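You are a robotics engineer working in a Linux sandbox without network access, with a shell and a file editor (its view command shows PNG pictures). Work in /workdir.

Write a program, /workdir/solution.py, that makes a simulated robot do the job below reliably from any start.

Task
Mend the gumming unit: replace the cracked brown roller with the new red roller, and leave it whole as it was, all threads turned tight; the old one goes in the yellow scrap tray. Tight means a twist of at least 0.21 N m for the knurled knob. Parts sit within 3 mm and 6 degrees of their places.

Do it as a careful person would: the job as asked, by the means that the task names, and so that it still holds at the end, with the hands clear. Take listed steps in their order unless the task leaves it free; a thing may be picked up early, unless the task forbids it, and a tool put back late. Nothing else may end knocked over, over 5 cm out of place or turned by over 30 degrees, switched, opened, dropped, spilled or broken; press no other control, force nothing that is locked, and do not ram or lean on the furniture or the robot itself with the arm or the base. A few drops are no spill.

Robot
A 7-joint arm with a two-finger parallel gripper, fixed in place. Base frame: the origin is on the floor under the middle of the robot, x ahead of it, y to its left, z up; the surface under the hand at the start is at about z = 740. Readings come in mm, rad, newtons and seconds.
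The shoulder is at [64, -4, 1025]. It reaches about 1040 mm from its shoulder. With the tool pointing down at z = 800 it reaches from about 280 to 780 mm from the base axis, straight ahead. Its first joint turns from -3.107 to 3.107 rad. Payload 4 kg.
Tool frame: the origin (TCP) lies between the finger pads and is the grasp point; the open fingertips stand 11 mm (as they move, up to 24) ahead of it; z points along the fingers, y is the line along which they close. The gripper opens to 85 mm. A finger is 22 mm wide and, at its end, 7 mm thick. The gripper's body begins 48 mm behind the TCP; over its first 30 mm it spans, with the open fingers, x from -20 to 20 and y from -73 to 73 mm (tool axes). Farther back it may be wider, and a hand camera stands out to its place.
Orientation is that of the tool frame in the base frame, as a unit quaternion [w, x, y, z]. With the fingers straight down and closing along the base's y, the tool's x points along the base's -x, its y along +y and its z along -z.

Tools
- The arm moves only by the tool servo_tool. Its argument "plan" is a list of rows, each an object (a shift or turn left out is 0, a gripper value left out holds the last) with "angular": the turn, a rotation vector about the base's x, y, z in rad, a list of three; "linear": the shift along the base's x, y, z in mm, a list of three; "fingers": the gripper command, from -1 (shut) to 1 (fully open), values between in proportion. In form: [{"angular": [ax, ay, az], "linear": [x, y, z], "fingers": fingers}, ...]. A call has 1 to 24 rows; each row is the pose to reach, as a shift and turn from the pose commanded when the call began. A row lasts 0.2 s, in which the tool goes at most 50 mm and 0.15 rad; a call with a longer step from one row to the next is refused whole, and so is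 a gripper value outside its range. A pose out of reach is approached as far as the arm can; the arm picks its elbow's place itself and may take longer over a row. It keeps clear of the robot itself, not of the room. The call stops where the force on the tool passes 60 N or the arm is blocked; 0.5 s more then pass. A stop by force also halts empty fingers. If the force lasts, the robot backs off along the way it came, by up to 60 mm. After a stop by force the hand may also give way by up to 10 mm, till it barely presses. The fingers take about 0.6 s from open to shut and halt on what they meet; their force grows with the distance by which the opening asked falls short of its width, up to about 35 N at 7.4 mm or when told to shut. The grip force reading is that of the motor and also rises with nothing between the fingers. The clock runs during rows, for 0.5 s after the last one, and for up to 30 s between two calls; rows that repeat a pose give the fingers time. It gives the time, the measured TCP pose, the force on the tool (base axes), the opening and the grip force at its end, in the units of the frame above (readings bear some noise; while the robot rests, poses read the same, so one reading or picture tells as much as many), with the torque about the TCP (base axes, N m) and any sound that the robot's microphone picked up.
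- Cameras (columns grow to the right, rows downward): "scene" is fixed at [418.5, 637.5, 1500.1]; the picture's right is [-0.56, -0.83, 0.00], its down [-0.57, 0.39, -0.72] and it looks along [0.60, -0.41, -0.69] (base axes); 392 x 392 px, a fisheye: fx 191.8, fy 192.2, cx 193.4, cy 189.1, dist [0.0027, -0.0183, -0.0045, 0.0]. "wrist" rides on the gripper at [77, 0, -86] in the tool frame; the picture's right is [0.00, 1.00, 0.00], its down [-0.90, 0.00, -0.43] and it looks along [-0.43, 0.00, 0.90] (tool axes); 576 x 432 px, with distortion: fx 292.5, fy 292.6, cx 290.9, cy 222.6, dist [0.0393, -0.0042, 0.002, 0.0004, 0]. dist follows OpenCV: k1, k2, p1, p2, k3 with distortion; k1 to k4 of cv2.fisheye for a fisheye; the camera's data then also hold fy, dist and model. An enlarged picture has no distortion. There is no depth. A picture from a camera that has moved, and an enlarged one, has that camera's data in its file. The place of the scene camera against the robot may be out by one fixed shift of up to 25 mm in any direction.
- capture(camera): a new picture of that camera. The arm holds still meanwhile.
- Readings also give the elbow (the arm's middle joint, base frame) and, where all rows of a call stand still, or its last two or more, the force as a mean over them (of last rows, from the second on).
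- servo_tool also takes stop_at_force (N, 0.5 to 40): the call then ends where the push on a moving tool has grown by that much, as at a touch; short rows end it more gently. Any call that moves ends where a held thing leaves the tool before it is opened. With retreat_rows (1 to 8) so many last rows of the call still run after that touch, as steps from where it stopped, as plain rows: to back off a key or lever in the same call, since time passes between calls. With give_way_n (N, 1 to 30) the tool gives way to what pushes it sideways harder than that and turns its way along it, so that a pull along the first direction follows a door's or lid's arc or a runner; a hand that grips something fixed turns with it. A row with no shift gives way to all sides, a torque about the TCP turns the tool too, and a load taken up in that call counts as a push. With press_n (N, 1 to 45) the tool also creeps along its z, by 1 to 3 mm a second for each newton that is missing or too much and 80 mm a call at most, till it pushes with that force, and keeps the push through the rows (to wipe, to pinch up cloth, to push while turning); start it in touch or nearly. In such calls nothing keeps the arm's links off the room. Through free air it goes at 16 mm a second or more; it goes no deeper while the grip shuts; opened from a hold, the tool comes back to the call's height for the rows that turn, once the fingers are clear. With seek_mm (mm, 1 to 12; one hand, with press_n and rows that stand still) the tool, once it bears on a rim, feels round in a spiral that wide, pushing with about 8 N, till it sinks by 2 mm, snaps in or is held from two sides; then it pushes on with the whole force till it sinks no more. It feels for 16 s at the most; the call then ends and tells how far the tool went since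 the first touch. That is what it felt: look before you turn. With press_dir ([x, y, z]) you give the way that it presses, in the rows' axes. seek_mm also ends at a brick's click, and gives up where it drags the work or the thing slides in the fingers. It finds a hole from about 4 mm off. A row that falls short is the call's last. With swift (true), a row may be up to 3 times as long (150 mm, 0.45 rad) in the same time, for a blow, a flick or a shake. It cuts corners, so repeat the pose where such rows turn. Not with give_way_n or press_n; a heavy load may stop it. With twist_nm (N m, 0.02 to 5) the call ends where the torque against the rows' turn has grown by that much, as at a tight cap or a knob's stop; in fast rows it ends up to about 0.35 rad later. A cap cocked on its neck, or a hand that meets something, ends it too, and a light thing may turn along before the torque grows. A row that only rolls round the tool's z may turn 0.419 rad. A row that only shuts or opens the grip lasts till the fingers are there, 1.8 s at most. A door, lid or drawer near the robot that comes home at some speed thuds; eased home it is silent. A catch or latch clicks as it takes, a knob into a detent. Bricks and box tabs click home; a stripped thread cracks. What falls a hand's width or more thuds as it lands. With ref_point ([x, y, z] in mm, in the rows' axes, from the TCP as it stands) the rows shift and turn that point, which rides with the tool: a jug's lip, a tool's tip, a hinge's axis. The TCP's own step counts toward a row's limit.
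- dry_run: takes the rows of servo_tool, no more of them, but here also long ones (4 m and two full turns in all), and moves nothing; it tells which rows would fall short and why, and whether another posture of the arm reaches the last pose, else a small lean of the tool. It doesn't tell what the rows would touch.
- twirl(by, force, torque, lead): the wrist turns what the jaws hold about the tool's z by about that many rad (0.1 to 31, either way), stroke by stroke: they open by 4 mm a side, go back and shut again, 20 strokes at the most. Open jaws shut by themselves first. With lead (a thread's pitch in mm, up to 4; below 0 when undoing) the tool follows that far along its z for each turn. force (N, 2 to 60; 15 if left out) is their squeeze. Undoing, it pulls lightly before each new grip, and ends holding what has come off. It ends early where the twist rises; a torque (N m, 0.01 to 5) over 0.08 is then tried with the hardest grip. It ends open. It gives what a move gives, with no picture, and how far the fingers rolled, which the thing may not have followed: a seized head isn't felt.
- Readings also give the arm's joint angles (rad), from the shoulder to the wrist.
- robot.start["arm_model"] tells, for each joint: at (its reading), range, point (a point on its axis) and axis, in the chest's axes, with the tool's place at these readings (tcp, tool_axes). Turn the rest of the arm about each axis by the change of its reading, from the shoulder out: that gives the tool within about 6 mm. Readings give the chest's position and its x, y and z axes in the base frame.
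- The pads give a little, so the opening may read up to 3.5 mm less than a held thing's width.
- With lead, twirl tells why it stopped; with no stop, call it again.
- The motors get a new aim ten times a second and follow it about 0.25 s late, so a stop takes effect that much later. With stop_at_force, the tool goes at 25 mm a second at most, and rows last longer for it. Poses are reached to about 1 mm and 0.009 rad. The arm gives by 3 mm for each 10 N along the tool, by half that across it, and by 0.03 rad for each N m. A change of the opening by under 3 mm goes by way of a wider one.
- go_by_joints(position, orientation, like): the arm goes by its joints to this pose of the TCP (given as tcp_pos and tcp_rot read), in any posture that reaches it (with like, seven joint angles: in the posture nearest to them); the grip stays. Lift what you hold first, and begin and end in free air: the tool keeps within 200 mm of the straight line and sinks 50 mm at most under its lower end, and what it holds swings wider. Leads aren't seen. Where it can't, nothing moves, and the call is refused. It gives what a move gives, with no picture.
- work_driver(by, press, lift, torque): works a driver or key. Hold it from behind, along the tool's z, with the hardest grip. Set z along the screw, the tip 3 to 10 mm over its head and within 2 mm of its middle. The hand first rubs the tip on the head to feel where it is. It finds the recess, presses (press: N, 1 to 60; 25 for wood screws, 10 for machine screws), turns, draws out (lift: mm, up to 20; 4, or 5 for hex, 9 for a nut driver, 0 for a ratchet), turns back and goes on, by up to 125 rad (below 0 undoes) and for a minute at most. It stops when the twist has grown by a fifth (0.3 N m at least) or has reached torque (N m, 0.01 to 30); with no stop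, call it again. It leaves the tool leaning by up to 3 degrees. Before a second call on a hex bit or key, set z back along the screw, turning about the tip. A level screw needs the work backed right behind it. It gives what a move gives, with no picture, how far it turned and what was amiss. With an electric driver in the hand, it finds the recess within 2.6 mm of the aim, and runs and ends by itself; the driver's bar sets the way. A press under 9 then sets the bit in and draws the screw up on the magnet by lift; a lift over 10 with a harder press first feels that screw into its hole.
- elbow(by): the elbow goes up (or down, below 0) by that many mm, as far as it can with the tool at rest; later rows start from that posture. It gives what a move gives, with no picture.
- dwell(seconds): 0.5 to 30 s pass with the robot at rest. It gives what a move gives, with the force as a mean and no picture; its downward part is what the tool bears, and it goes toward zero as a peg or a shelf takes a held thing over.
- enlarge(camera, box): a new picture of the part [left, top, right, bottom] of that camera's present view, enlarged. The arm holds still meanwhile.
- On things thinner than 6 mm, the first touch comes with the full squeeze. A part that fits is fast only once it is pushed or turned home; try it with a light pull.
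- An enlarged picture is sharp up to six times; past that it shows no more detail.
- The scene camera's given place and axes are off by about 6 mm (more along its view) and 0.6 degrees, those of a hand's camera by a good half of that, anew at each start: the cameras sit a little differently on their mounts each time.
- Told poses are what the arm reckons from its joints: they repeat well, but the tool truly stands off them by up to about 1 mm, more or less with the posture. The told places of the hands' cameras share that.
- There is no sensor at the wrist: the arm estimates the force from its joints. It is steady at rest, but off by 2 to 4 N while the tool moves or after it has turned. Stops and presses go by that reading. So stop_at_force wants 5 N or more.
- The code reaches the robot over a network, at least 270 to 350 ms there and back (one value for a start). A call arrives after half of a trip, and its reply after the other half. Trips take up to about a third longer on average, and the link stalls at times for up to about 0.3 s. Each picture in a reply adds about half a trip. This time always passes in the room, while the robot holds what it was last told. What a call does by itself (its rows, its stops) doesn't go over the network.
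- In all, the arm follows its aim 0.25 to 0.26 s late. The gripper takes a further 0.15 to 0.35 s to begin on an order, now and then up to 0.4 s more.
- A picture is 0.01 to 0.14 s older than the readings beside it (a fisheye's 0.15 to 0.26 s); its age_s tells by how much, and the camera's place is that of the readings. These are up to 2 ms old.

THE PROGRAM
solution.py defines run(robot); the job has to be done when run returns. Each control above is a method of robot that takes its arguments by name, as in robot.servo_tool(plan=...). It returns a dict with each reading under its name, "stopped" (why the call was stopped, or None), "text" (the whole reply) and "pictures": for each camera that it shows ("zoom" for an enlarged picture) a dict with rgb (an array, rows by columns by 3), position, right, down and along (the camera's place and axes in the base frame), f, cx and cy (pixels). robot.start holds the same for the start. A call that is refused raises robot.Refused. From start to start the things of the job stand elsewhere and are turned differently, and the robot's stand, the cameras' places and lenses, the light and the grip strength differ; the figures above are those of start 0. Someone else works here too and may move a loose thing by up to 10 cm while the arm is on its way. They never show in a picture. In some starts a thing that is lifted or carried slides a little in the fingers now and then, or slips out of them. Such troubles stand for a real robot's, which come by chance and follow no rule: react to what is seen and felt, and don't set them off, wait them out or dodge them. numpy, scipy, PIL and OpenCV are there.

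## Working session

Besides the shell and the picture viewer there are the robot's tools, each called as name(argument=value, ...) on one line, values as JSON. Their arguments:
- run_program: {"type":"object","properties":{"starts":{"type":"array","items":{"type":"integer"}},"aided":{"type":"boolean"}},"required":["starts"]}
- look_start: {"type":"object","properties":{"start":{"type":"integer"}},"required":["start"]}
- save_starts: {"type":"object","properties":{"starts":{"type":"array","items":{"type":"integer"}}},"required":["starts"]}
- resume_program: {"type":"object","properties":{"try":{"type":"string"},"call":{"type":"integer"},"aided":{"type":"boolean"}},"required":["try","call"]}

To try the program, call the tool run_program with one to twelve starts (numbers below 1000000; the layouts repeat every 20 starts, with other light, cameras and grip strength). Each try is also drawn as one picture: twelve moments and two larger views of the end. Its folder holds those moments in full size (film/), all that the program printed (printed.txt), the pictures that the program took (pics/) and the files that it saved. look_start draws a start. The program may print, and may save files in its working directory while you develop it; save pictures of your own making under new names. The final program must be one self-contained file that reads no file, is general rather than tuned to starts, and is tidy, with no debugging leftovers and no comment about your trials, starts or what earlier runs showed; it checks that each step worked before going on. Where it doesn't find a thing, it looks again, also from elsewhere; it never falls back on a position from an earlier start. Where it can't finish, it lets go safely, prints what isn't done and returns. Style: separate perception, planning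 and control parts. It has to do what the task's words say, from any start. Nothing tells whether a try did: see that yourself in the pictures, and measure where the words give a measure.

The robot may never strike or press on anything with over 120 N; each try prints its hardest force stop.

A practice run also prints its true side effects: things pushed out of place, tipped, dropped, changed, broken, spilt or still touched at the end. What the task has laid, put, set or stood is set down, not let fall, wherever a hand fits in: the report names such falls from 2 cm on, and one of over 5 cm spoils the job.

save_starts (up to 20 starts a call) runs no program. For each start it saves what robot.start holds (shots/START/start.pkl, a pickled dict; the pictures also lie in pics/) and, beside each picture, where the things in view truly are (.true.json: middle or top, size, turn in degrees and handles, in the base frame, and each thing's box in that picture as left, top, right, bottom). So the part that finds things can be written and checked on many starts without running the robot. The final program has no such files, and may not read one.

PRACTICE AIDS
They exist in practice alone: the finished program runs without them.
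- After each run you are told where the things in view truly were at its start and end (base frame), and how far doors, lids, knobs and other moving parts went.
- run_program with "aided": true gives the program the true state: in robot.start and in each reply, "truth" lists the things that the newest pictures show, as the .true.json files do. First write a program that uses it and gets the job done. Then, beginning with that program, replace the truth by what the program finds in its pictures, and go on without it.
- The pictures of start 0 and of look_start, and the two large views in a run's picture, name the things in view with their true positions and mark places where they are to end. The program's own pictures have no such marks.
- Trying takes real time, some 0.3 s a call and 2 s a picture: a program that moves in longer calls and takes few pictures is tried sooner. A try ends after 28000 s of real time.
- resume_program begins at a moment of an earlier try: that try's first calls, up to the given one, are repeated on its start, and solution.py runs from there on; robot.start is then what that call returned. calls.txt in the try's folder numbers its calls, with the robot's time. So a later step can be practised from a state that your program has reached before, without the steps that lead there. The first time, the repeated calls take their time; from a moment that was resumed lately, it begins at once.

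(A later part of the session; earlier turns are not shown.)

```bash
cd /workdir && cat src/p2_perception.py
```

```text
# ======================================================================================
# Perception: coarse finding by colour, then fitting the parts' edges to the pictures
# ======================================================================================

PICTURE_SIZE = np.array([576, 432])


# Limits of hue (degrees) and the least saturation.
COLOURS = {"red": (-14, 14, 0.24), "brown": (12, 40, 0.35), "yellow": (36, 66, 0.5), "blue": (178, 236, 0.28)}
GOOD_SUPPORT = 0.5


def camera_pose(picture):
    u, _, vt = np.linalg.svd(np.array([picture["right"], picture["down"], picture["along"]]).T)
    return Pose(picture["position"], u @ vt)


def has_colour(rgb, colour):
    hue, saturation, value = np.moveaxis(cv2.cvtColor(rgb / 255, cv2.COLOR_RGB2HSV), 2, 0)
    first, last, least = COLOURS[colour]
    return ((hue - first) % 360 < last - first) & (saturation > least) & (value > 0.12)


class View:
    """An undistorted wrist picture, with the poses of camera and tool and the fingers' opening."""

    def __init__(self, picture, camera, tool, opening):
        self.camera, self.tool, self.opening = camera, tool, opening
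        self.focal, self.centre = picture["f"], np.array([picture["cx"], picture["cy"]])
        self.rgb = cv2.GaussianBlur(np.asarray(picture["rgb"], np.float32), (0, 0), 1.0)
        self.size = np.array(self.rgb.shape[1::-1])

    def project(self, points, camera=None):
        local = (camera or self.camera).local(points)
        return self.centre + self.focal * local[..., :2] / np.maximum(local[..., 2:], 1.0)

    def sample(self, pixels):
        x, y = np.moveaxis(pixels.astype(np.float32), -1, 0)
        return cv2.remap(self.rgb, x, y, cv2.INTER_LINEAR, borderMode=cv2.BORDER_REPLICATE)

    def shows(self, points, screens=()):
        """Which points are in the picture, and hidden neither by the fingers nor by the screens."""
        pixels = self.project(points)
        shown = ((pixels > 3) & (pixels < self.size - 4)).all(axis=1) & (self.camera.local(points)[:, 2] > 20)
        for body in [Body(fingers(self.opening), self.tool), *screens]:
            shown[shown] = ~body.hides(self.camera.p, points[shown])
        return shown


class TopView:
    """A picture laid flat on a level plane, so that sizes can be read from it."""

    CELL, HALF = 2.0, 520.0

    def __init__(self, view, z, screens=()):
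        axis = view.camera.R[:, 2]
        self.origin = (view.camera.p + axis * (z - view.camera.p[2]) / axis[2])[:2] - self.HALF
        self.z = z
        steps = np.arange(0, 2 * self.HALF, self.CELL)
        grid = np.dstack([*np.meshgrid(self.origin[0] + steps, self.origin[1] + steps), np.full((len(steps),) * 2, z)])
        self.rgb = view.sample(view.project(grid))
        coarse = grid[1::2, 1::2]
        shown = view.shows(coarse.reshape(-1, 3), screens).reshape(coarse.shape[:2])
        self.shown = ndimage.binary_erosion(np.kron(shown, np.ones((2, 2), bool)), iterations=2)

    def patches(self, colour, length, width):
        """Level poses (x along the long side) of the patches of a colour whose size is within the limits."""
        mask = has_colour(self.rgb, colour) & self.shown
        mask = ndimage.binary_opening(ndimage.binary_closing(mask, iterations=2), iterations=2)
        contours, _ = cv2.findContours(mask.astype(np.uint8), cv2.RETR_EXTERNAL, cv2.CHAIN_APPROX_NONE)
        found = []
        for contour in contours:
            middle, sides, angle = cv2.minAreaRect(contour)
            long, short = (max(sides) + 1) * self.CELL, (min(sides) + 1) * self.CELL
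            if length[0] <= long <= length[1] and width[0] <= short <= width[1]:
                yaw = np.radians(angle + (90 if sides[1] > sides[0] else 0))
                found.append(Pose.level([*(self.origin + np.array(middle) * self.CELL), self.z], yaw))
        return found

    def bare_bench(self):
        r, g, b = np.moveaxis(self.rgb, 2, 0)
        green = self.shown & (g > 1.04 * r) & (g > b)
        bench = np.median(self.rgb[green if green.sum() > 500 else self.shown], axis=0)
        relative = (self.rgb + 1) / (bench + 1)
        level = relative.mean(axis=2)
        bare = (np.abs(np.log(relative / level[..., None])).max(axis=2) < 0.065) & (level > 0.5) & (level < 1.7)
        glare = (g > 245) & (g > r - 3) & (bench[1] > 200)
        return ndimage.binary_closing(bare | glare) & self.shown

    def room_map(self):
        """A function that tells for points how far the bench round them is seen to be bare."""
        room = ndimage.distance_transform_edt(self.bare_bench()) * self.CELL

        def room_at(points):
            index = np.clip(np.round((points[..., :2] - self.origin) / self.CELL).astype(int), 0, len(room) - 1)
            return room[index[..., 1], index[..., 0]]
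        return room_at


class EdgeSamples:
    """The visible edge points of some bodies in one view, and the picture's edges near each of them."""

    STEP = 0.5

    def __init__(self, view, bodies, screens, limit=900):
        self.view = view
        eye = view.camera.p
        depth = np.clip(np.linalg.norm(bodies[0].pose.p - eye), 90, None)
        found = [body.edges(eye, np.clip(7 * depth / view.focal, 1.0, 2.9)) for body in bodies]
        points, directions = (np.vstack(column) for column in zip(*found))
        keep = np.flatnonzero(view.shows(points, [*bodies, *screens]))
        keep = keep[np.linspace(0, len(keep) - 1, min(limit, len(keep))).astype(int)]
        self.points, self.pixels = points[keep], view.project(points[keep])
        along = view.project(self.points + 0.1 * directions[keep]) - self.pixels
        self.along = along / (np.linalg.norm(along, axis=1, keepdims=True) + 1e-9)
        self.normals = self.along[:, ::-1] * (-1, 1)
        self.scale = view.focal / np.median(view.camera.local(self.points)[:, 2]) if len(keep) else 1.0

    def slopes(self, pivot):
        """Pixels across each edge per unit of the body's six freedoms and of the camera's six."""
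        columns = []
        sizes = np.tile([0.1] * 3 + [1e-3] * 3, 2)
        for step in np.diag(sizes):
            moved = self.view.project(pivot.nudged(step[:6])(pivot.local(self.points)), self.view.camera.nudged(step[6:]))
            columns.append(((moved - self.pixels) * self.normals).sum(axis=1))
        return np.array(columns).T / sizes

    def peaks(self, reach):
        """Offsets across each edge within reach pixels, and how clear an edge the picture has there (0 to 1)."""
        offsets = np.arange(-np.ceil(reach) - 1, np.ceil(reach) + 1.1, self.STEP)
        across = self.pixels[:, None] + offsets[:, None] * self.normals[:, None]
        profile = np.mean([self.view.sample(across + slide * self.along[:, None]) for slide in (-2, 0, 2)], axis=0)
        slope = np.linalg.norm(profile[:, 2:] - profile[:, :-2], axis=2)
        before, here, after = slope[:, :-2], slope[:, 1:-1], slope[:, 2:]
        fine = 0.5 * self.STEP * (after - before) / np.maximum(2 * here - before - after, 1e-6)
        is_peak = (here > before) & (here >= after)
        return offsets[2:-2] + fine * is_peak, is_peak * np.clip((here - 2.5) / 6, 0, 1)

    def nearest(self, reach):
        offsets, clarity = self.peaks(reach)
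        merit = clarity * np.exp(-2 * (offsets / reach) ** 2)
        best = np.arange(len(merit)), merit.argmax(axis=1)
        return offsets[best], clarity[best]

    def support(self):
        """The share of the points that lie on an edge in the picture."""
        if len(self.points) < 25:
            return 0.0
        offsets, clarity = self.nearest(3)
        return float(np.mean((clarity > 0.15) & (np.abs(offsets) < max(1.2, 0.3 * self.scale))))


@dataclass
class Fit:
    pose: Pose
    support: float
    mount_shift: Pose


def fit_edges(views, model, guess, spread, screens=(), mount_spread=(0,) * 6):
    """The pose near the guess at which the model (bodies placed about that pose) matches the views best.

    spread tells how far off the guess may be, along and about its own axes; 0 holds a freedom fixed.
    With mount_spread, the camera's place on the hand is corrected too.
    """
    spread = np.r_[spread, mount_spread].astype(float)
    cameras = [view.camera for view in views]

    def sample(x):
        pose = guess.nudged((x * spread)[:6])
        for view, camera in zip(views, cameras):
            view.camera = camera.nudged((x * spread)[6:])
        found = [EdgeSamples(view, placed(model, pose), screens) for view in views]
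        return pose, [(edges, edges.slopes(pose) * spread) for edges in found if len(edges.points) >= 25]

    def doubt(samples):
        return max(np.percentile(np.linalg.norm(slopes, axis=1), 80) / edges.scale for edges, slopes in samples)

    def best_trials(samples, width):
        trials = np.random.default_rng(0).uniform(-1, 1, (1500, 12)) * (spread > 0)
        trials[0], trials[1:300] = 0, trials[1:300] / 3
        score = np.zeros(len(trials))
        for edges, slopes in samples:
            _, clarity = edges.peaks(1.5 * width * edges.scale + 2)
            blur = max(1.0, width * edges.scale / 8) / edges.STEP
            near = np.minimum(ndimage.gaussian_filter1d(clarity, blur, axis=1) * blur * 2.5, 1)
            index = np.round(trials @ slopes.T / edges.STEP).astype(int) + near.shape[1] // 2
            score += near[np.arange(len(near)), np.clip(index, 0, near.shape[1] - 1)].mean(axis=1)
        chosen = []
        for trial in trials[np.argsort(-score)[:60]]:
            if all(np.abs(trial - other).max() > 0.5 for other in chosen):
                chosen.append(trial)
        return chosen[:3]

    def refine(x, width):
        for reach in np.geomspace(max(width / 2.5, 0.8), 0.6, 5):
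            _, samples = sample(x)
            if not samples:
                return x, 0.0
            rows = []
            for edges, slopes in samples:
                pixels = max(2.0, reach * edges.scale)
                offsets, clarity = edges.nearest(pixels)
                noise = (0.4 + 0.1 * edges.scale) * np.sqrt(max(1, len(offsets) / 100))
                rows.append(np.c_[slopes, offsets, clarity / noise ** 2, np.full(len(offsets), pixels / 3)])
            rows = np.vstack(rows)
            slopes, (offsets, weight, tolerance) = rows[:, :12], rows[:, 12:].T
            step = np.zeros(12)
            for _ in range(6):
                weighted = slopes.T * (weight / (1 + ((offsets - slopes @ step) / tolerance) ** 2))
                step = np.linalg.solve(weighted @ slopes + np.eye(12), weighted @ offsets - x)
            x = x + step
        return x, np.mean([edges.support() for edges, _ in sample(x)[1]] or 0.0)

    best, support = np.zeros(12), 0.0
    _, first = sample(best)
    if first:
        width = doubt(first)
        best, support = max((refine(trial, width) for trial in best_trials(first, width)), key=lambda r: r[1])
    for view, camera in zip(views, cameras):
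        view.camera = camera
    return Fit(guess.nudged((best * spread)[:6]), support, Pose().nudged((best * spread)[6:]))



def scan_edges(view, model, guess, reach, swing, step=3.5):
    """The level poses, within reach and swing of the guess, at which most of the model's edges meet an edge."""
    angles = np.arange(8) * np.pi / 8
    dx, dy = (cv2.Sobel(view.rgb, cv2.CV_32F, *order) / 8 for order in ((1, 0), (0, 1)))
    slopes = np.array([np.linalg.norm(dx * np.cos(angle) + dy * np.sin(angle), axis=2) for angle in angles])
    cell = int(step * view.focal / np.linalg.norm(guess.p - view.camera.p)) | 1
    clarity = ndimage.maximum_filter(np.clip((slopes - np.roll(slopes, 4, axis=0) - 2) / 8, 0, 1), (1, cell, cell))
    clarity = clarity - 0.7 * ndimage.uniform_filter(clarity, (1, 6 * cell, 6 * cell))
    steps = np.arange(-reach, reach, step)
    shifts = np.dstack([*np.meshgrid(steps, steps), np.zeros((len(steps),) * 2)])
    extent = np.linalg.norm(model[0].wire()[:, :2], axis=1).max()
    yaws = np.linspace(-swing, swing, 1 + int(2 * swing * extent / step))
    scores = np.zeros((len(yaws), len(steps), len(steps)))
    for score, yaw in zip(scores, yaws):
        edges = EdgeSamples(view, placed(model, guess.turned(yaw)), (), limit=140)
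        if len(edges.points) >= 25:
            bins = np.round(np.arctan2(edges.normals[:, 1], edges.normals[:, 0]) * 8 / np.pi).astype(int) % 8
            pixels = np.round(view.project(edges.points + shifts[:, :, None])).astype(int)
            inside = ((pixels >= 0) & (pixels < view.size)).all(axis=-1)
            score[:] = (clarity[bins, pixels[..., 1] * inside, pixels[..., 0] * inside] * inside).mean(axis=-1)
    best = scores.max(axis=0)
    tops = np.argwhere((best == ndimage.maximum_filter(best, 5)) & (best > 0.1))
    tops = sorted(map(tuple, tops), key=lambda top: -best[top])[:6]
    return [guess.turned(yaws[scores[:, row, column].argmax()]).shifted(shifts[row, column]) for row, column in tops]


def colour_share(view, thing, pose, screens):
    """How much of the thing's visible middle line has its colour."""
    if thing.colour is None or thing.kind is not ROLLER_KIND:
        return 1.0
    points = pose(np.outer(np.linspace(-80, 80, 33), (1, 0, 0)))
    points = points + ROLLER_RADIUS * (view.camera.p - points) / np.linalg.norm(view.camera.p - points, axis=1)[:, None]
    points = points[view.shows(points, screens)]
    return has_colour(view.sample(view.project(points)[None]), thing.colour).mean() if len(points) else 0.0


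def measure(view, scene, thing, guess, spread):
    """The fit of a thing near the guess, or None where the picture does not bear it out."""
    screens = scene.screens(thing, view)
    fit = fit_edges([view], scene.model(thing), guess, spread, screens)
    return fit if fit.support >= GOOD_SUPPORT and colour_share(view, thing, fit.pose, screens) > 0.4 else None


def knob_support(view, scene, frame):
    knobs = [Body(KNOB, frame @ knob.seat) for knob in scene.knobs]
    return EdgeSamples(view, knobs, placed(scene.model(scene.frame), frame)).support()


def recognise(view, scene, thing):
    """The thing's pose in a wide view, or None."""
    kind, last = thing.kind, thing.pose
    z = scene.bench + kind.rest
    if thing is scene.frame and last is None:
        seat = scene.upper.seat
        patches = TopView(view, scene.bench + seat.p[2]).patches(scene.upper.colour, *ROLLER_KIND.patch)
        guesses = [patch.turned(yaw) @ seat.inverse() for patch in patches for yaw in (0, np.pi)]
        fits = [measure(view, scene, thing, guess, (14, 14, 5, 0, 0, 0.06)) for guess in guesses]
        return max((fit.pose for fit in fits if fit), key=lambda pose: knob_support(view, scene, pose), default=None)
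    if thing.colour:
        guesses = [patch.at_height(z + 4) for patch in TopView(view, scene.bench + 22).patches(thing.colour, *kind.patch)]
        spread = (20, 12, 7, 0, 0, 0.06) if kind is ROLLER_KIND else (14, 14, 3, 0, 0, 0.05)
    else:
        swing = {id(FRAME_KIND): 0.4, id(KEEPER_KIND): np.pi / 2, id(KNOB_KIND): 0}[id(kind)]
        guesses = scan_edges(view, scene.model(thing), Pose.level(last.p, last.yaw).at_height(z), 130, swing)
        twins = [scene.pose_of(part) for part in scene.parts if part.kind is kind and part is not thing]
        guesses = [guess for guess in guesses if all(np.linalg.norm(guess.p - twin.p) > 12 for twin in twins)]
        spread = (4, 4, 2, 0, 0, 0.06 * (swing > 0))
    fits = [fit for fit in (measure(view, scene, thing, guess, spread) for guess in guesses) if fit]
    if not fits:
        return None
    pose = max(fits, key=lambda fit: fit.support).pose
    return pose.turned(np.pi) if last and abs(wrap(pose.yaw - last.yaw)) > np.pi / 2 + 0.1 else pose
```

```bash
cd /workdir && cat src/p3_planning.py
```

```text
# ======================================================================================
# Planning: reach, viewpoints, grasps and free places on the bench
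# ======================================================================================

SHOULDER = np.array([60.0, 0.0, 1025.0])
REACH = (275.0, 708.0)          # of the wrist from the shoulder
CRUISE = 165.0                  # TCP over the bench: whatever it holds passes over the unit


def azimuth_of(point):
    return np.arctan2(point[1] - SHOULDER[1], point[0] - SHOULDER[0])


def wrist_of(tool):
    return tool((0, 0, -WRIST_BACK))


def outward(pose):
    """Of the two directions along the pose's x, the one that points away from the robot."""
    azimuth = azimuth_of(pose.p)
    return azimuth + wrap(2 * (pose.yaw - azimuth)) / 2


def strain(tool):
    """How awkward a tool pose is for the arm, there and at cruising height above it; infinite out of reach."""
    spans = [np.linalg.norm(wrist_of(pose) - SHOULDER) for pose in (tool, tool.at_height(BENCH_Z + CRUISE))]
    twist = abs(wrap(heading_of(tool.R) - azimuth_of(wrist_of(tool))))
    margin = min(min(spans) - REACH[0], REACH[1] - max(spans))
    return np.inf if margin < 0 or twist > 2.6 else (twist / 2) ** 2 + 2 * max(0, 1 - margin / 40)


def viewpoint(target, distance, heading, pitch, above_axis=0.25):
    """The tool pose that shows the target from a distance, above the picture's middle and so clear of the fingers."""
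    R = stance(heading, pitch)
    sight = CAMERA_MOUNT((0, -distance * np.sin(above_axis), distance * np.cos(above_axis)))
    tool = Pose(np.asarray(target) - R @ sight, R)
    arm = wrist_of(tool) - SHOULDER
    out = np.hypot(*arm[:2])
    allowed = np.clip(out, REACH[0], np.sqrt((REACH[1] - 15) ** 2 - arm[2] ** 2))
    return tool.shifted(np.r_[arm[:2] * (allowed / out - 1), 0])


def sweep_view(azimuth):
    return Pose(SHOULDER + (470 * np.cos(azimuth), 470 * np.sin(azimuth), 135), stance(azimuth, 0.4))


def survey_view(frame):
    return viewpoint(Pose.level(frame.p, outward(frame))((-50, 0, 0)), 520, outward(frame), 0.3, 0.12)


def lookouts(centre, azimuth):
    """Wide views: of the bench round the centre, if there is one, and then of all the bench within reach."""
    if centre is not None:
        around = Pose.level((*centre[:2], BENCH_Z), azimuth_of(centre))
        for shift, distance in (((0, 0), 400), ((-70, 0), 520), ((0, 200), 450), ((0, -200), 450)):
            yield viewpoint(around((*shift, 0)), distance, around.yaw, 0.3, 0.15)
    for angle in sorted(np.arange(-2, 3) * 0.65, key=lambda angle: abs(angle - azimuth / 2)):
        yield sweep_view(angle)


def calibration_views(frame):
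    """Tool poses that show the unit from three sides and each of its ends from near by, with the span to be shown."""
    ahead = outward(frame)
    views = [((0, 0, 80), 300, -1.57, 0.0), ((0, -CHEEK_Y, 90), 180, 0, 0.3), ((0, 0, 80), 280, 0, 0.0),
             ((0, CHEEK_Y, 90), 180, 0, 0.0), ((0, 0, 80), 300, 1.57, 0.3)]
    return [(viewpoint(frame(target), distance, ahead + heading, pitch), frame(target), 200 if distance > 200 else 65)
            for target, distance, heading, pitch in views]


def hand_clears(tool, opening, obstacles, margin):
    body = Body(hand(opening), tool)
    wire = body.wire()
    near = [obstacle for obstacle in obstacles if np.linalg.norm(obstacle.pose.p - tool.p) < 300]
    return all(min(obstacle.distance(wire).min(), body.distance(obstacle.wire()).min()) >= margin for obstacle in near)


def choose_grasp(scene, part, target):
    """The grasp that suits both where the part is and the target, or None. It keeps the part's way round if it can."""
    kind, source = part.kind, scene.pose_of(part)
    options = []
    for rank, grasp in enumerate(kind.grasps):
        arrival = min(strain(target.turned(yaw) @ grasp) + (yaw != 0) for yaw in kind.turns) if target else 0
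        options.append((strain(source @ grasp) + arrival + 0.3 * (rank // 2) * (kind is ROLLER_KIND), rank, grasp))
    for cost, _, grasp in sorted(options):
        if cost < np.inf and (part.place or hand_clears(source @ grasp, kind.opening, scene.others(part), 2.0)):
            return grasp
    return None


def choose_pull(scene, part):
    """For a roller that is hemmed in: a grasp near its end, and the shift that brings its middle there; or None."""
    obstacles = scene.others(part)
    for grasp in sorted(END_GRASPS, key=lambda grasp: abs(grasp.p[0]) + 10 * strain(part.pose @ grasp)):
        shift = part.pose.R[:, 0] * (grasp.p[0] + 30 * np.sign(grasp.p[0]))
        tools = [part.pose.shifted(shift * share) @ grasp for share in (0, 0.5, 1)]
        outline = Body(part.kind.solids, part.pose.shifted(shift)).wire()
        if all(strain(tool) < np.inf and hand_clears(tool, part.kind.opening, obstacles, 2.0) for tool in tools) \
                and all(body.distance(outline).min() > 1 for body in obstacles):
            return grasp, shift
    return None


def choose_turn(kind, target, grip):
    """The turn about the vertical with which a held part is best set at the target."""
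    return min(kind.turns, key=lambda yaw: strain(target.turned(yaw) @ grip.inverse()) + (yaw != 0))


def choose_spot(scene, part, room_at):
    """A place on the bare bench near the unit where the part can be set down and picked up again, or None."""
    kind = part.kind
    ahead = Pose.level(scene.frame.pose.p, outward(scene.frame.pose))
    side = ahead.local(scene.frame.pose(part.seat.p))[1]
    wish = part.spot.p if part.spot else ahead((-150, 1.4 * side, 0))
    taken = scene.others(part) + [Body(other.kind.solids, other.spot) for other in scene.parts
                                  if other.spot and other is not part]
    grid = ahead([(u, v, kind.rest) for u in range(-240, 30, 10) for v in range(-420, 421, 10)])
    options = []
    for rank, yaw in enumerate((np.pi / 2, 0) if kind is ROLLER_KIND else (0,)):
        pose = Pose.level((0, 0, 0), ahead.yaw + yaw if rank else scene.pose_of(part).yaw)
        outline = Body(kind.solids, pose).wire()[::3]
        for point in grid[room_at(grid[:, None] + outline).min(axis=1) > 28]:
            options.append((np.linalg.norm(point - wish) + 40 * rank, pose.shifted(point)))
    for _, pose in sorted(options, key=lambda option: option[0]):
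        tool = min((pose @ grasp for grasp in kind.grasps), key=strain)
        outline = Body(kind.solids, pose).wire()[::3]
        if strain(tool) < 1.5 and all(body.distance(outline).min() > 32 for body in taken) \
                and hand_clears(tool, kind.opening, taken, 15.0):
            return pose
    return None
```

```bash
cd /workdir && cat src/p4_control.py
```

```text
# ======================================================================================
# Control: moving the arm and pointing its camera
# ======================================================================================

STILL = np.zeros(3)


class Trouble(Exception):
    """A step did not work."""


class Arm:
    """Absolute moves on top of the robot's relative ones."""

    def __init__(self, robot):
        self.robot, self.reading = robot, robot.start
        self.aim, self.aim_samples = self.pose, 1
        self.load = 0.0     # the opening at which it holds a part

    @property
    def pose(self):
        w, x, y, z = self.reading["tcp_rot"]
        return Pose(self.reading["tcp_pos"], Rotation.from_quat([x, y, z, w]).as_matrix())

    @property
    def opening(self):
        return self.reading["gripper_width"]

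    @property
    def wrist_joint(self):
        return self.reading["joint angles"][6]

    def forget_aim(self):
        self.aim, self.aim_samples = self.pose, 1

    def servo(self, steps, **options):
        """Runs steps of (shift, turn, opening or None) from the present aim; tells whether they ran to the end."""
        plan = [{"linear": [float(v) for v in shift], "angular": [float(v) for v in angle]} for shift, angle, _ in steps]
        for row, (_, _, opening) in zip(plan, steps):
            if opening is not None:
                row["fingers"] = float(np.clip(opening / 42.5 - 1, -1, 1))
        self.reading = self.robot.servo_tool(plan=plan, **options)
        shift, angle, _ = steps[-1]
        goal = Pose(self.aim.p + shift, turn(angle) @ self.aim.R)
        stopped = self.reading["stopped"]
        arrived = not stopped and np.linalg.norm(goal.p - self.pose.p) < 5 and \
            np.linalg.norm(turn_vector(goal.R @ self.pose.R.T)) < 0.05
        if arrived:
            self.aim = goal
        elif stopped and "row's line" in stopped and np.linalg.norm(shift) > 0 and np.linalg.norm(angle) < 0.02:
            line = shift / np.linalg.norm(shift)
            self.aim = self.aim.shifted(line * ((self.pose.p - self.aim.p) @ line))
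        else:
            self.forget_aim()
        if self.opening < self.load - 6:
            raise Trouble("it slipped out of the fingers")
        return arrived

    def move(self, goal, step=45.0, opening=None, settle=0, **options):
        """A straight move, turning the way round that the wrist allows; tells whether it arrived."""
        start = self.aim
        free = azimuth_of(wrist_of(goal)) - azimuth_of(wrist_of(start)) - self.wrist_joint
        swing = free + wrap(heading_of(goal.R) - heading_of(start.R) - free)
        lean = turn_vector(turn(-UP * swing) @ goal.R @ start.R.T)
        turning = abs(swing) + np.linalg.norm(lean)
        count = int(np.ceil(max(np.linalg.norm(goal.p - start.p) / step, turning / 0.14, 1)))
        path = [Pose(start.p + t * (goal.p - start.p), turn(UP * swing * t) @ turn(lean * t) @ start.R)
                for t in np.linspace(0, 1, count + 1)[1:]] + [goal] * settle
        rows = 20 if turning > 2.8 else 24
        for first in range(0, len(path), rows):
            steps = [(pose.p - self.aim.p, turn_vector(pose.R @ self.aim.R.T), opening)
                     for pose in path[first:first + rows]]
            if not self.servo(steps, **options):
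                return False
        return True

    def fly(self, goal, opening=None, step=45.0, settle=2):
        """A move through free air. There the readings also tell where the aim really is."""
        if not self.move(goal, step, opening, settle):
            raise Trouble(f"the arm did not reach {goal.p.round()} ({self.reading['stopped']})")
        if settle:
            self.aim_samples += 1
            gain = 1 / min(self.aim_samples, 3)
            self.aim = Pose(self.aim.p + gain * (self.pose.p - self.aim.p),
                            turn(gain * turn_vector(self.pose.R @ self.aim.R.T)) @ self.aim.R)

    def rise(self):
        if self.aim.p[2] < BENCH_Z + CRUISE - 4:
            self.fly(self.aim.at_height(BENCH_Z + CRUISE), step=30, settle=0)

    def travel(self, goal, opening=None):
        """Up to cruising height, across, and down to the goal."""
        self.rise()
        if goal.p[2] < BENCH_Z + CRUISE - 4:
            self.fly(goal.at_height(BENCH_Z + CRUISE), opening, settle=0)
        self.fly(goal, opening)

    def feel(self, goal, force, step, near=0.0):
        """A slow move that ends at a touch; gives the distance left. A touch farther off than near is tried again."""
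        left = np.inf
        for _ in range(4):
            if self.move(goal, step, stop_at_force=force):
                return 0.0
            before, left = left, float(np.linalg.norm(goal.p - self.pose.p))
            if left < near or before - left < 1.0:
                break
        return left

    def grip(self, opening):
        self.load = 0.0
        self.servo([(STILL, STILL, opening)] * 2)

    def roll(self, angle, **options):
        """Turns the upright tool about its axis, anticlockwise from above; tells whether it went all the way."""
        angles = np.linspace(0, angle, int(abs(angle) / 0.41) + 2)[1:]
        return self.servo([(STILL, self.aim.R[:, 2] * -a, None) for a in angles], **options)

    def regrip(self, point, wrist_joint, opening):
        """Opens, takes the TCP to the point, winds the wrist to that joint angle and shuts again."""
        self.load = 0.0
        shift, axis, angle = point - self.aim.p, -self.aim.R[:, 2], wrist_joint - self.wrist_joint
        turns = [axis * a for a in np.linspace(0, angle, int(abs(angle) / 0.41) + 2)]
        self.servo([(STILL, STILL, opening)] + [(shift, vector, opening) for vector in turns + turns[-1:]]
                   + [(shift, turns[-1], 0)] * 2)

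    def twirl(self, angle, torque):
        """Tightens what is between the fingers; gives how far they rolled and whether they met that torque."""
        self.load = 0.0
        self.reading = self.robot.twirl(by=angle, force=30, torque=torque, lead=THREAD_PITCH)
        self.forget_aim()
        return abs(float(self.reading["fingers rolled"])), "torque asked" in (self.reading["stopped"] or "")

    def unwind(self, goal):
        """Goes to the goal with the elbow up and the wrist in the middle of its range."""
        x, y, z, w = (float(v) for v in Rotation.from_matrix(goal.R).as_quat())
        like = [float(azimuth_of(goal.p)), 0.3, 0.0, 1.5, 0.0, 1.2, 0.0]
        for _ in range(2):
            try:
                self.reading = self.robot.go_by_joints(position=goal.p.tolist(), orientation=[w, x, y, z], like=like)
                return self.forget_aim()
            except self.robot.Refused:
                self.fly(goal)


class Eyes:
    """Points the wrist camera, and keeps the scene up to date with what it shows."""

    def __init__(self, arm, scene):
        self.arm, self.scene = arm, scene
        lens = arm.robot.start["pictures"]["wrist"]
        self.focal, self.centre = lens["f"], np.array([lens["cx"], lens["cy"]])
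        self.told_mount, self.mount_error = arm.pose.inverse() @ camera_pose(lens), Pose()

    def shoot(self, points=None, margin=0.0):
        """A picture, enlarged to what it shows of the points and a margin round them."""
        low, high = np.zeros(2), PICTURE_SIZE
        if points is not None:
            local = (self.arm.pose @ self.told_mount @ self.mount_error).local(points)
            depth = np.maximum(local[:, 2:], 30)
            pixels, rim = self.centre + self.focal * local[:, :2] / depth, self.focal * margin / depth
            low, high = (np.clip(v, 0, PICTURE_SIZE) for v in ((pixels - rim).min(0), (pixels + rim).max(0)))
            size = PICTURE_SIZE * np.clip(((high - low) / PICTURE_SIZE).max(), 0.22, 1)
            low = np.clip((low + high - size) / 2, 0, PICTURE_SIZE - size)
            high = low + size
        box = [int(round(v)) for v in (*low, *high)]
        picture = self.arm.robot.enlarge(camera="wrist", box=box)["pictures"]["zoom"]
        told = camera_pose(picture)
        return View(picture, told @ self.mount_error, told @ self.told_mount.inverse(), self.arm.opening)

    def outline(self, thing, around=None, span=np.inf):
        """Points on the thing as it is thought to be, within a span of some point."""
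        points = np.vstack([body.wire() for body in placed(self.scene.model(thing), self.scene.pose_of(thing))])
        return points if around is None else points[np.linalg.norm((points - around)[:, :2], axis=1) < span]

    def shoot_seat(self, part):
        """A picture of a part's seat, and of the part in the hand above it."""
        scene = self.scene
        points = self.outline(scene.frame, scene.frame.pose(part.seat.p), 200 if part.kind is ROLLER_KIND else 90)
        if scene.held:
            points = np.vstack([points, Body(part.kind.solids, self.arm.pose @ scene.grip).wire()])
        return self.shoot(points, 8)

    def update(self, view, thing):
        """Corrects the pose of a thing that is about where it is thought to be; tells whether it is."""
        scene = self.scene
        if thing is scene.held:
            fit = measure(view, scene, thing, view.tool @ scene.grip, thing.kind.play)
            if fit:
                scene.grip = view.tool.inverse() @ fit.pose
        elif thing.place:
            fit = measure(view, scene, thing, scene.pose_of(thing), (3, 2, 2, 0, 0, 0))
            if fit:
                thing.place = scene.frame.pose.inverse() @ fit.pose
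        else:
            fit = measure(view, scene, thing, thing.pose, thing.kind.doubt)
            if fit:
                thing.pose = fit.pose
        return bool(fit)

    def follow(self, thing):
        """Looks at a thing from where the hand is; gives the thing that was not in its place, if any."""
        if thing.place:
            view = self.shoot_seat(thing)
            return next((lost for lost in (self.scene.frame, thing) if not self.update(view, lost)), None)
        return None if self.update(self.shoot(self.outline(thing), 14), thing) else thing

    def search(self, thing, first=None):
        """Looks for a thing from one place after another; gives the view that showed it."""
        scene = self.scene
        thing.pose, thing.place = scene.pose_of(thing), None
        known = thing.pose or scene.frame.pose
        tools = lookouts(known.p if known else None, azimuth_of(self.arm.aim.p))
        for tool in [first, *tools] if first else tools:
            self.arm.travel(tool, None if scene.held else 85)
            view = self.shoot()
            pose = recognise(view, scene, thing)
            if pose:
                thing.pose = pose
                return view
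        raise Trouble(f"the {thing.name} is nowhere to be seen")

    def calibrate(self):
        """Finds the camera's true place on the hand, and the unit's on the bench, from views all round the unit."""
        scene = self.scene
        views = []
        for tool, target, span in calibration_views(scene.frame.pose):
            self.arm.travel(tool)
            views.append(self.shoot(self.outline(scene.frame, target, span), 14))
        model, pose, error = scene.model(scene.frame), scene.frame.pose.at_height(BENCH_Z), self.mount_error
        for share in (1, 0.3):
            fit = fit_edges(views, model, pose, share * np.array((9, 9, 1.5, 0, 0, 0.02)),
                            mount_spread=share * np.array((5, 5, 10, 0.012, 0.012, 0.012)))
            pose, error = fit.pose, error @ fit.mount_shift
            for view in views:
                view.camera = view.camera @ fit.mount_shift
        if min(EdgeSamples(view, placed(model, pose), ()).support() for view in views) < GOOD_SUPPORT:
            raise Trouble("the views of the unit do not agree")
        scene.frame.pose, scene.bench, self.mount_error = pose, pose.p[2], error

    def survey(self):
        """Looks over the unit and the bench before it; gives the map of the room there."""
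        scene = self.scene
        self.arm.travel(survey_view(scene.frame.pose), None if scene.held else 85)
        view = self.shoot()
        if not measure(view, scene, scene.frame, scene.frame.pose, (3, 3, 3, 0, 0, 0.01)):
            self.search(scene.frame, survey_view(scene.frame.pose))
            self.arm.travel(survey_view(scene.frame.pose))
            view = self.shoot()
        return TopView(view, scene.bench, scene.screens(scene.frame, view) if scene.held else ()).room_map()
```

```bash
cd /workdir && cat src/p5_job.py; cat dev/tail.py; cat dev/lib.py
```

```text
# ======================================================================================
# Control: the job, step by step
# ======================================================================================

STROKE = 4.7                    # rad per grip on a knob
TIGHT = 0.36                    # N m asked for: the wrist's estimate of the twist is rough
NUDGES = ((0, 0), (0, 0), (1, 0), (-1, 0), (0, 1), (0, -1))     # mm, for each try at a seat


class Job:
    def __init__(self, robot):
        self.arm, self.scene = Arm(robot), Scene()
        self.eyes = Eyes(self.arm, self.scene)

    # ---- picking up

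    def home_in(self, part, grasp):
        """Brings the open hand just over the grasp, looking on the way; tells whether the part was where expected."""
        scene, cruise = self.scene, BENCH_Z + CRUISE
        low = (scene.pose_of(part) @ grasp).p[2] + 44
        for z in (cruise, low) if low < cruise - 25 else (max(low, cruise),):
            tool = (scene.pose_of(part) @ grasp).at_height(z)
            if z < cruise - 4:
                self.arm.fly(self.arm.aim.shifted(np.r_[(tool.p - self.arm.aim.p)[:2], 0]), settle=0)
                self.arm.fly(tool)
            else:
                self.arm.travel(tool, part.kind.opening)
            lost = self.eyes.follow(part)
            if lost:
                self.eyes.search(lost)
                return False
        return True

    def close_on(self, part, grasp):
        arm, kind = self.arm, part.kind
        tool = self.scene.pose_of(part) @ grasp
        arm.fly(tool.at_height(arm.aim.p[2]), settle=0)
        left = arm.feel(tool, force=7, step=5, near=3)
        if left > 4:
            raise Trouble("the fingers met something on the way down")
        if left:
            arm.move(arm.aim.raised(1.5))
        arm.grip(0)
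        if not kind.width - 4.5 < arm.opening < kind.width + 2.5:
            raise Trouble(f"the fingers shut to {arm.opening} mm, not on the part")
        return grasp.raised(arm.aim.p[2] - tool.p[2]).inverse()

    def pull_free(self, part):
        """Draws a roller along its axis out of a place too narrow for a grasp at its middle."""
        pull = part.kind is ROLLER_KIND and choose_pull(self.scene, part)
        if not pull:
            raise Trouble("there is no room for the hand")
        grasp, shift = pull
        if self.home_in(part, grasp):
            grip = self.close_on(part, grasp)
            self.arm.feel(self.arm.aim.shifted(shift + 1.0 * UP), force=15, step=5)
            pose = self.arm.aim @ grip
            part.pose = Pose.level(pose.p, pose.yaw).at_height(part.pose.p[2])
            self.arm.grip(part.kind.opening)

    def take(self, part, target):
        """Picks a part up, in a way that suits the target, and lifts it to cruising height."""
        arm, scene = self.arm, self.scene
        for _ in range(5):
            grasp = choose_grasp(scene, part, target)
            if grasp is None:
                self.pull_free(part)
            elif self.home_in(part, grasp):
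                break
        else:
            raise Trouble("it is never where it was seen")
        grip = self.close_on(part, grasp)
        if part.place and part.kind is KNOB_KIND:
            self.unscrew(part)
            grip = Pose(grip.p, stance(0).T)
        way_out = max(part.kind.entry - part.place.p[2], 0) + 6 if part.place else 8
        start, arm.load = arm.aim, arm.opening
        scene.held, scene.grip = part, grip
        if arm.feel(start.raised(way_out), force=12, step=4) > 1:
            arm.move(start, step=3)
            scene.held = None
            raise Trouble("it does not come free")
        part.place = None
        arm.rise()

    # ---- setting down

    def align(self, part, base, place):
        """Brings the held part over a place on the base (frame, tray or bench); gives the part's goal."""
        arm, scene, eyes = self.arm, self.scene, self.eyes

        def goal():
            return (base.pose @ place if base else place).turned(yaw)

        yaw = 0
        yaw = choose_turn(part.kind, goal(), scene.grip)
        for _ in range(5):
            hover = (goal() @ scene.grip.inverse()).at_height(BENCH_Z + CRUISE)
            arm.travel(hover)
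            if base is scene.frame:
                view = eyes.shoot_seat(part)
            else:
                points = Body(part.kind.solids, arm.pose @ scene.grip).wire()
                view = eyes.shoot(np.vstack([points, eyes.outline(base)]) if base else points, 12)
            if not eyes.update(view, part) and base is scene.frame:
                raise Trouble("it has shifted too far in the fingers")
            if base and not eyes.update(view, base):
                eyes.search(base)
                continue
            better = goal() @ scene.grip.inverse()
            if np.linalg.norm((better.p - hover.p)[:2]) < 2.5 and np.linalg.norm(turn_vector(better.R @ hover.R.T)) < 0.04:
                return goal()
        raise Trouble("it does not keep still")

    def lower(self, goal, clearance):
        """Lowers the held part, feeling its way from a clearance over the goal; gives the height at which it bears."""
        arm = self.arm
        tool = goal @ self.scene.grip.inverse()
        arm.fly(tool.at_height(arm.aim.p[2]), settle=0)
        if arm.aim.p[2] > tool.p[2] + clearance:
            arm.fly(tool.raised(clearance), step=25)
        if not arm.feel(tool.raised(-7), force=5, step=1.6, near=9):
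            raise Trouble("there is nothing under it")
        return arm.pose.p[2] - tool.p[2]

    def let_go(self):
        scene, part = self.scene, self.scene.held
        pose = self.arm.pose @ scene.grip
        self.arm.grip(part.kind.opening)
        part.pose, scene.held = Pose.level(pose.p, pose.yaw), None

    def set_down(self, part, base, place):
        """Sets the held part on the bench or in the tray, and looks whether it stays."""
        goal = self.align(part, base, place)
        if self.lower(goal, clearance=36 if base else 12) > 4.5:
            part.spot = None
            raise Trouble("something lies in its way")
        self.let_go()
        part.pose = part.pose.at_height(goal.p[2])
        self.arm.fly(self.arm.aim.raised(20), step=10, settle=0)
        self.arm.travel(self.arm.aim.at_height(BENCH_Z + CRUISE))
        if self.eyes.follow(part):
            self.eyes.search(part)

    def insert(self, part):
        """Lowers the held part into its seat; a knob comes to rest on the start of its thread."""
        scene = self.scene
        place = part.seat.raised(THREAD_LENGTH if part.kind is KNOB_KIND else 0)
        for nudge in NUDGES:
            goal = self.align(part, scene.frame, place).shifted(scene.frame.pose.R[:, :2] @ nudge)
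            if self.lower(goal, clearance=part.kind.entry - place.p[2] + 4) < 2.5:
                return
            self.arm.feel(self.arm.aim.at_height((goal @ scene.grip.inverse()).p[2] + part.kind.entry - place.p[2] + 4),
                          force=12, step=4)
        raise Trouble("it does not go into its seat")

    # ---- knobs

    def turn_knob(self, centre, strokes, direction):
        """Turns the knob under the TCP's place centre up (1) or down (-1); gives the TCP's place after that."""
        arm = self.arm
        for _ in range(strokes):
            arm.regrip(centre, -direction * STROKE / 2, KNOB_KIND.opening)
            if not KNOB_KIND.width - 4.5 < arm.opening < KNOB_KIND.width + 2.5:
                raise Trouble("the knob is not between the fingers")
            if not arm.roll(direction * STROKE, **({"twist_nm": 0.45} if direction < 0 else {})):
                break
            centre = centre + UP * direction * THREAD_PITCH * STROKE / (2 * np.pi)
        return centre

    def unscrew(self, knob):
        """Undoes the gripped knob until a light pull lifts it."""
        arm = self.arm
        centre = arm.aim.p
        top = centre + UP * max(0, THREAD_LENGTH - (knob.place.p[2] - knob.seat.p[2]))
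        strokes = int(np.ceil(((top - centre)[2] / THREAD_PITCH + 0.6) * 2 * np.pi / STROKE))
        for _ in range(4):
            centre = self.turn_knob(centre, strokes, 1)
            if arm.feel(arm.aim.at_height(top[2] + 4), force=6, step=1.5) == 0:
                return
            centre, strokes = top - UP * 2, 3
        raise Trouble("it does not come off its thread")

    def screw_home(self, knob):
        """Runs the gripped knob down its thread and tightens it."""
        arm, scene = self.arm, self.scene
        centre = scene.frame.pose(knob.place.p + KNOB_KIND.grasps[0].p)
        turns = (knob.place.p[2] - knob.seat.p[2]) / THREAD_PITCH
        centre = self.turn_knob(centre, int((turns - 0.5) * 2 * np.pi / STROKE), -1)
        arm.grip(KNOB_KIND.opening)
        arm.roll(-arm.wrist_joint)
        arm.fly(Pose(centre, stance(heading_of(arm.aim.R))), settle=0)
        met_before = False
        for _ in range(6):
            rolled, met = arm.twirl(2 * np.pi, TIGHT)
            if met and met_before and rolled < 1.0:
                knob.place = knob.seat
                return
            met_before = met
        raise Trouble("it does not come tight")

    # ---- steps

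    def prepare(self):
        arm, scene, eyes = self.arm, self.scene, self.eyes
        start = sweep_view(np.clip(azimuth_of(arm.aim.p), -1.3, 1.3))
        arm.fly(arm.aim.at_height(start.p[2]), opening=85, settle=0)
        arm.unwind(start)
        eyes.search(scene.frame, start)
        eyes.calibrate()
        for thing in (scene.new, scene.tray):
            eyes.search(thing, survey_view(scene.frame.pose))
        if not choose_grasp(scene, scene.new, None):
            self.pull_free(scene.new)
        room = eyes.survey()
        for part in (scene.upper, *scene.keepers, *scene.knobs):
            part.spot = choose_spot(scene, part, room)

    def park(self, part):
        """Takes a part out of the unit and lays it on the bench."""
        part.spot = choose_spot(self.scene, part, self.eyes.survey())
        if part.spot is None:
            raise Trouble("there is no room for it on the bench")
        if self.scene.held is not part:
            self.take(part, part.spot)
        self.set_down(part, None, part.spot)
        part.spot = None

    def scrap(self):
        scene, part = self.scene, self.scene.old
        place = Pose((0, 0, TRAY_FLOOR + ROLLER_RADIUS))
        if scene.held is not part:
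            self.take(part, scene.tray.pose @ place)
        self.set_down(part, scene.tray, place)
        self.check_scrapped()

    def check_scrapped(self):
        ends = self.scene.tray.pose.local(self.scene.old.pose([(-111, 0, 0), (111, 0, 0)]))
        if (np.abs(ends) > (134, 42, 32)).any():
            raise Trouble("it is not lying in the tray")

    def fit(self, part):
        """Puts a part in its seat, and checks that it sits there."""
        arm, scene = self.arm, self.scene
        if scene.held is not part and not (part.place and part.kind is KNOB_KIND):
            self.take(part, scene.frame.pose @ part.seat)
        if scene.held is part:
            self.insert(part)
            self.let_go()
            part.place = part.seat.raised(THREAD_LENGTH if part.kind is KNOB_KIND else 0)
        elif self.home_in(part, grasp := choose_grasp(scene, part, None)):
            self.close_on(part, grasp)
        else:
            raise Trouble("it has been moved")
        if part.kind is KNOB_KIND:
            self.screw_home(part)
        arm.fly(arm.aim.raised(20), step=10, settle=0)
        self.check_seated(part, (scene.pose_of(part) @ choose_grasp(scene, part, None)).raised(44))

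    def check_seated(self, part, tool):
        self.arm.travel(tool.at_height(max(tool.p[2], BENCH_Z + CRUISE)))
        for _ in range(2):
            lost = self.eyes.follow(part)
            if lost:
                self.eyes.search(lost)
            if lost is not self.scene.frame:
                break
        limit = (2.5, 2.8, 1.5) if part.kind is KNOB_KIND else (2.5, 2.8, 2.5)
        if lost or (np.abs(part.place.p - part.seat.p) > limit).any():
            raise Trouble("it does not sit in its place")

    def steps(self):
        scene = self.scene
        outer = (*scene.knobs, *scene.keepers, scene.upper)
        return [("find the unit, the red roller and the tray", self.prepare),
                *((f"take off the {part.name}", partial(self.park, part)) for part in outer),
                ("put the brown roller in the scrap tray", self.scrap),
                *((f"fit the {part.name}", partial(self.fit, part)) for part in (scene.new, *outer[::-1]))]

    # ---- when a step goes wrong

    def recover(self):
        """Gets the hand back into free air, and notes a part that it has lost."""
        arm, scene = self.arm, self.scene
        if scene.held and arm.opening < scene.held.kind.width - 6:
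            pose = arm.pose @ scene.grip
            scene.held.pose = Pose.level(pose.p, pose.yaw).at_height(scene.bench + scene.held.kind.rest)
            scene.held, arm.load = None, 0.0
        if not scene.held:
            arm.grip(max(arm.opening + 12, 30))
        arm.rise()

    def attempt(self, name, step):
        """Tries a step a few times; tells whether it was done."""
        for _ in range(5):
            try:
                step()
                return True
            except (Trouble, self.arm.robot.Refused) as trouble:
                print(f"{name}: {trouble}")
                self.recover()
        return False

    def withdraw(self):
        if self.scene.held:
            self.attempt("lay down what is held", partial(self.park, self.scene.held))
        self.arm.rise()
        self.arm.move(self.arm.aim.at_height(BENCH_Z + 300))


def run(robot):
    job = Job(robot)
    steps = job.steps()
    while steps and job.attempt(*steps[0]):
        steps.pop(0)
    job.withdraw()
    print("Not done: " + "; ".join(name for name, _ in steps) if steps else "The unit is mended.")


# ---- development logging
import pickle as _pk, time as _tm, os as _os
np.set_printoptions(precision=2,suppress=True,linewidth=200)
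_L=open('log.txt','w'); _V=[]; _T=[0.0]; _truth=[[]]
def _log(*a): _L.write('%6.1f '%_T[0]+' '.join(map(str,a))+'\n'); _L.flush()
def _ps(p): return '%s r%s'%(p.p.round(2),(turn_vector(p.R)*1000).round(0))
class _R:
    def __init__(s,r): s.r=r; s.start=r.start; s.Refused=r.Refused
    def __getattr__(s,n):
        def f(**k):
            try: o=getattr(s.r,n)(**k)
            except s.Refused as e: _log('REFUSED',n,e); raise
            if 'truth' in o: _truth[0]=o['truth']
            if 'time' in o:
                _T[0]=o['time']
                ex=[x for x in o['text'].split('\n') if x.split(':')[0] not in('time','tcp_pos','tcp_rot','force','moment','gripper_width','grasp_force','joint angles','elbow','chest position','chest axes',"joints allow a turn about the tool's z of") and 'mean force' not in x]
                last=k['plan'][-1] if 'plan' in k else {}
                _log('  >',n[:5],len(k.get('plan',[])),np.round(last.get('linear',[]),1),np.round(last.get('angular',[]),2),{a:b for a,b in k.items() if a in('stop_at_force','twist_nm')} or '','->',o['tcp_pos'],'F',o['force'],'Mz',o['moment'][2],'w',o['gripper_width'],'j3/7',o['joint angles'][2],o['joint angles'][6],[x[:150] for x in ex] or '')
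            return o
        return f
_View0=View.__init__
def _vi(s,picture,camera,tool,opening):
    _View0(s,picture,camera,tool,opening); s.id=len(_V)
    _V.append(dict(jpg=cv2.imencode('.jpg',np.asarray(picture['rgb'])[...,::-1],[1,97])[1],f=s.focal,cx=s.centre[0],cy=s.centre[1],cam=(camera.p,camera.R),tool=(tool.p,tool.R),opening=opening,t=_T[0],fits=[],truth=_truth[0]))
View.__init__=_vi
_fit0=fit_edges; _names={id(FRAME):'FRAME',id(ROLLER):'ROLLER',id(KEEPER):'KEEPER',id(KNOB):'KNOB',id(TRAY):'TRAY'}
def fit_edges(views,model,guess,spread,screens=(),mount_spread=(0,)*6):
    f=_fit0(views,model,guess,spread,screens,mount_spread); B=lambda bs:[(_names[id(b.solids)],b.pose.p,b.pose.R) for b in bs]
    _V[views[0].id]['fits'].append(dict(model=B(model),guess=(guess.p,guess.R),spread=spread,screens=B(screens),pose=(f.pose.p,f.pose.R),support=f.support))
    _log('  fit v%d'%views[0].id,_names[id(model[0].solids)],'sup %.2f'%f.support,'at',f.pose.p,'yaw %.3f'%f.pose.yaw,'d',_ps(guess.inverse()@f.pose),('mount '+_ps(f.mount_shift)) if any(mount_spread) else '')
    return f
def _wrap(cls,name):
    g=getattr(cls,name)
    def f(s,*a,**k):
        _log(name.upper(),*[x.name if isinstance(x,Thing) else x for x in a if isinstance(x,(Thing,str))])
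        try: o=g(s,*a,**k)
        except Trouble as e: _log('TROUBLE in',name,e); raise
        if name=='lower': _log('GAP %.2f'%o)
        if name=='align': _log('GRIP',_ps(s.scene.grip.inverse()),'aim-pose',_ps(s.arm.aim.inverse()@s.arm.pose))
        if name=='check_seated': _log('SEATED',a[0].name,a[0].place.p-a[0].seat.p)
        return o
    setattr(cls,name,f)
for _n in ('attempt','take','pull_free','align','lower','insert','unscrew','screw_home','check_seated','recover'): _wrap(Job,_n)
for _n in ('search','calibrate','survey'): _wrap(Eyes,_n)
_run0=run
def run(robot):
    try: _run0(_R(robot))
    finally: _pk.dump(_V,open('views.pkl','wb'))
import pickle,json,glob,time,sys,os
import numpy as np,cv2
from PIL import Image
for f in sorted(glob.glob('/workdir/src/p[1-3]*.py')): exec(compile(open(f).read(),f,'exec'))
np.set_printoptions(precision=2,suppress=True,linewidth=170)
def mkview(pic,cam,tool,op):
    v=View(pic,cam,tool,op); v.raw=np.asarray(pic['rgb']); v.told=cam; return v
def load(s):
    fs=glob.glob(f'/workdir/runs/01[67]_start{s}/views.pkl')
    if not fs: return None
    return {t[0]:mkview(t[1],camera_pose(t[1]),Pose(t[2],t[3]),t[4]) for t in pickle.load(open(fs[0],'rb'))}
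def truth(s):
    T={}
    for c in ('scene','wrist'):
        for t in json.load(open(f'/workdir/shots/{s}/pics/000_{c}.true.json'))['things']: T[t['name']]=t
    return T
def unit_truth(s):
    b=truth(s)['blue roller']; return Pose.level([b['centre'][0],b['centre'][1],740],np.radians(b['yaw']+90))
def assembled():
    s=Scene(); return s.model(s.frame)
def overlay(view,bodies,screens=(),k=2,col=(255,0,255),im=None,raw=False):
    if im is None: im=cv2.resize(view.raw,None,fx=k,fy=k,interpolation=cv2.INTER_CUBIC)
    if raw: px=view.project(np.vstack([b.edges(view.camera.p,1.5)[0] for b in bodies]))
    else: px=EdgeSamples(view,bodies,screens,limit=5000).pixels
    for p in px:
        q=(p+0.5)*k-0.5
        if abs(q).max()<5000: cv2.circle(im,(int(round(q[0]*4)),int(round(q[1]*4))),3,col,-1,cv2.LINE_AA,2)
    return im
def save(ims,name,w=2):
    ims=list(ims); H=max(i.shape[0] for i in ims); W=max(i.shape[1] for i in ims)
    ims=[np.pad(i,((0,H-i.shape[0]),(0,W-i.shape[1]),(0,0))) for i in ims]
    while len(ims)%w: ims.append(np.zeros_like(ims[0]))
    Image.fromarray(np.vstack([np.hstack(ims[i:i+w]) for i in range(0,len(ims),w)])).save(name)
```

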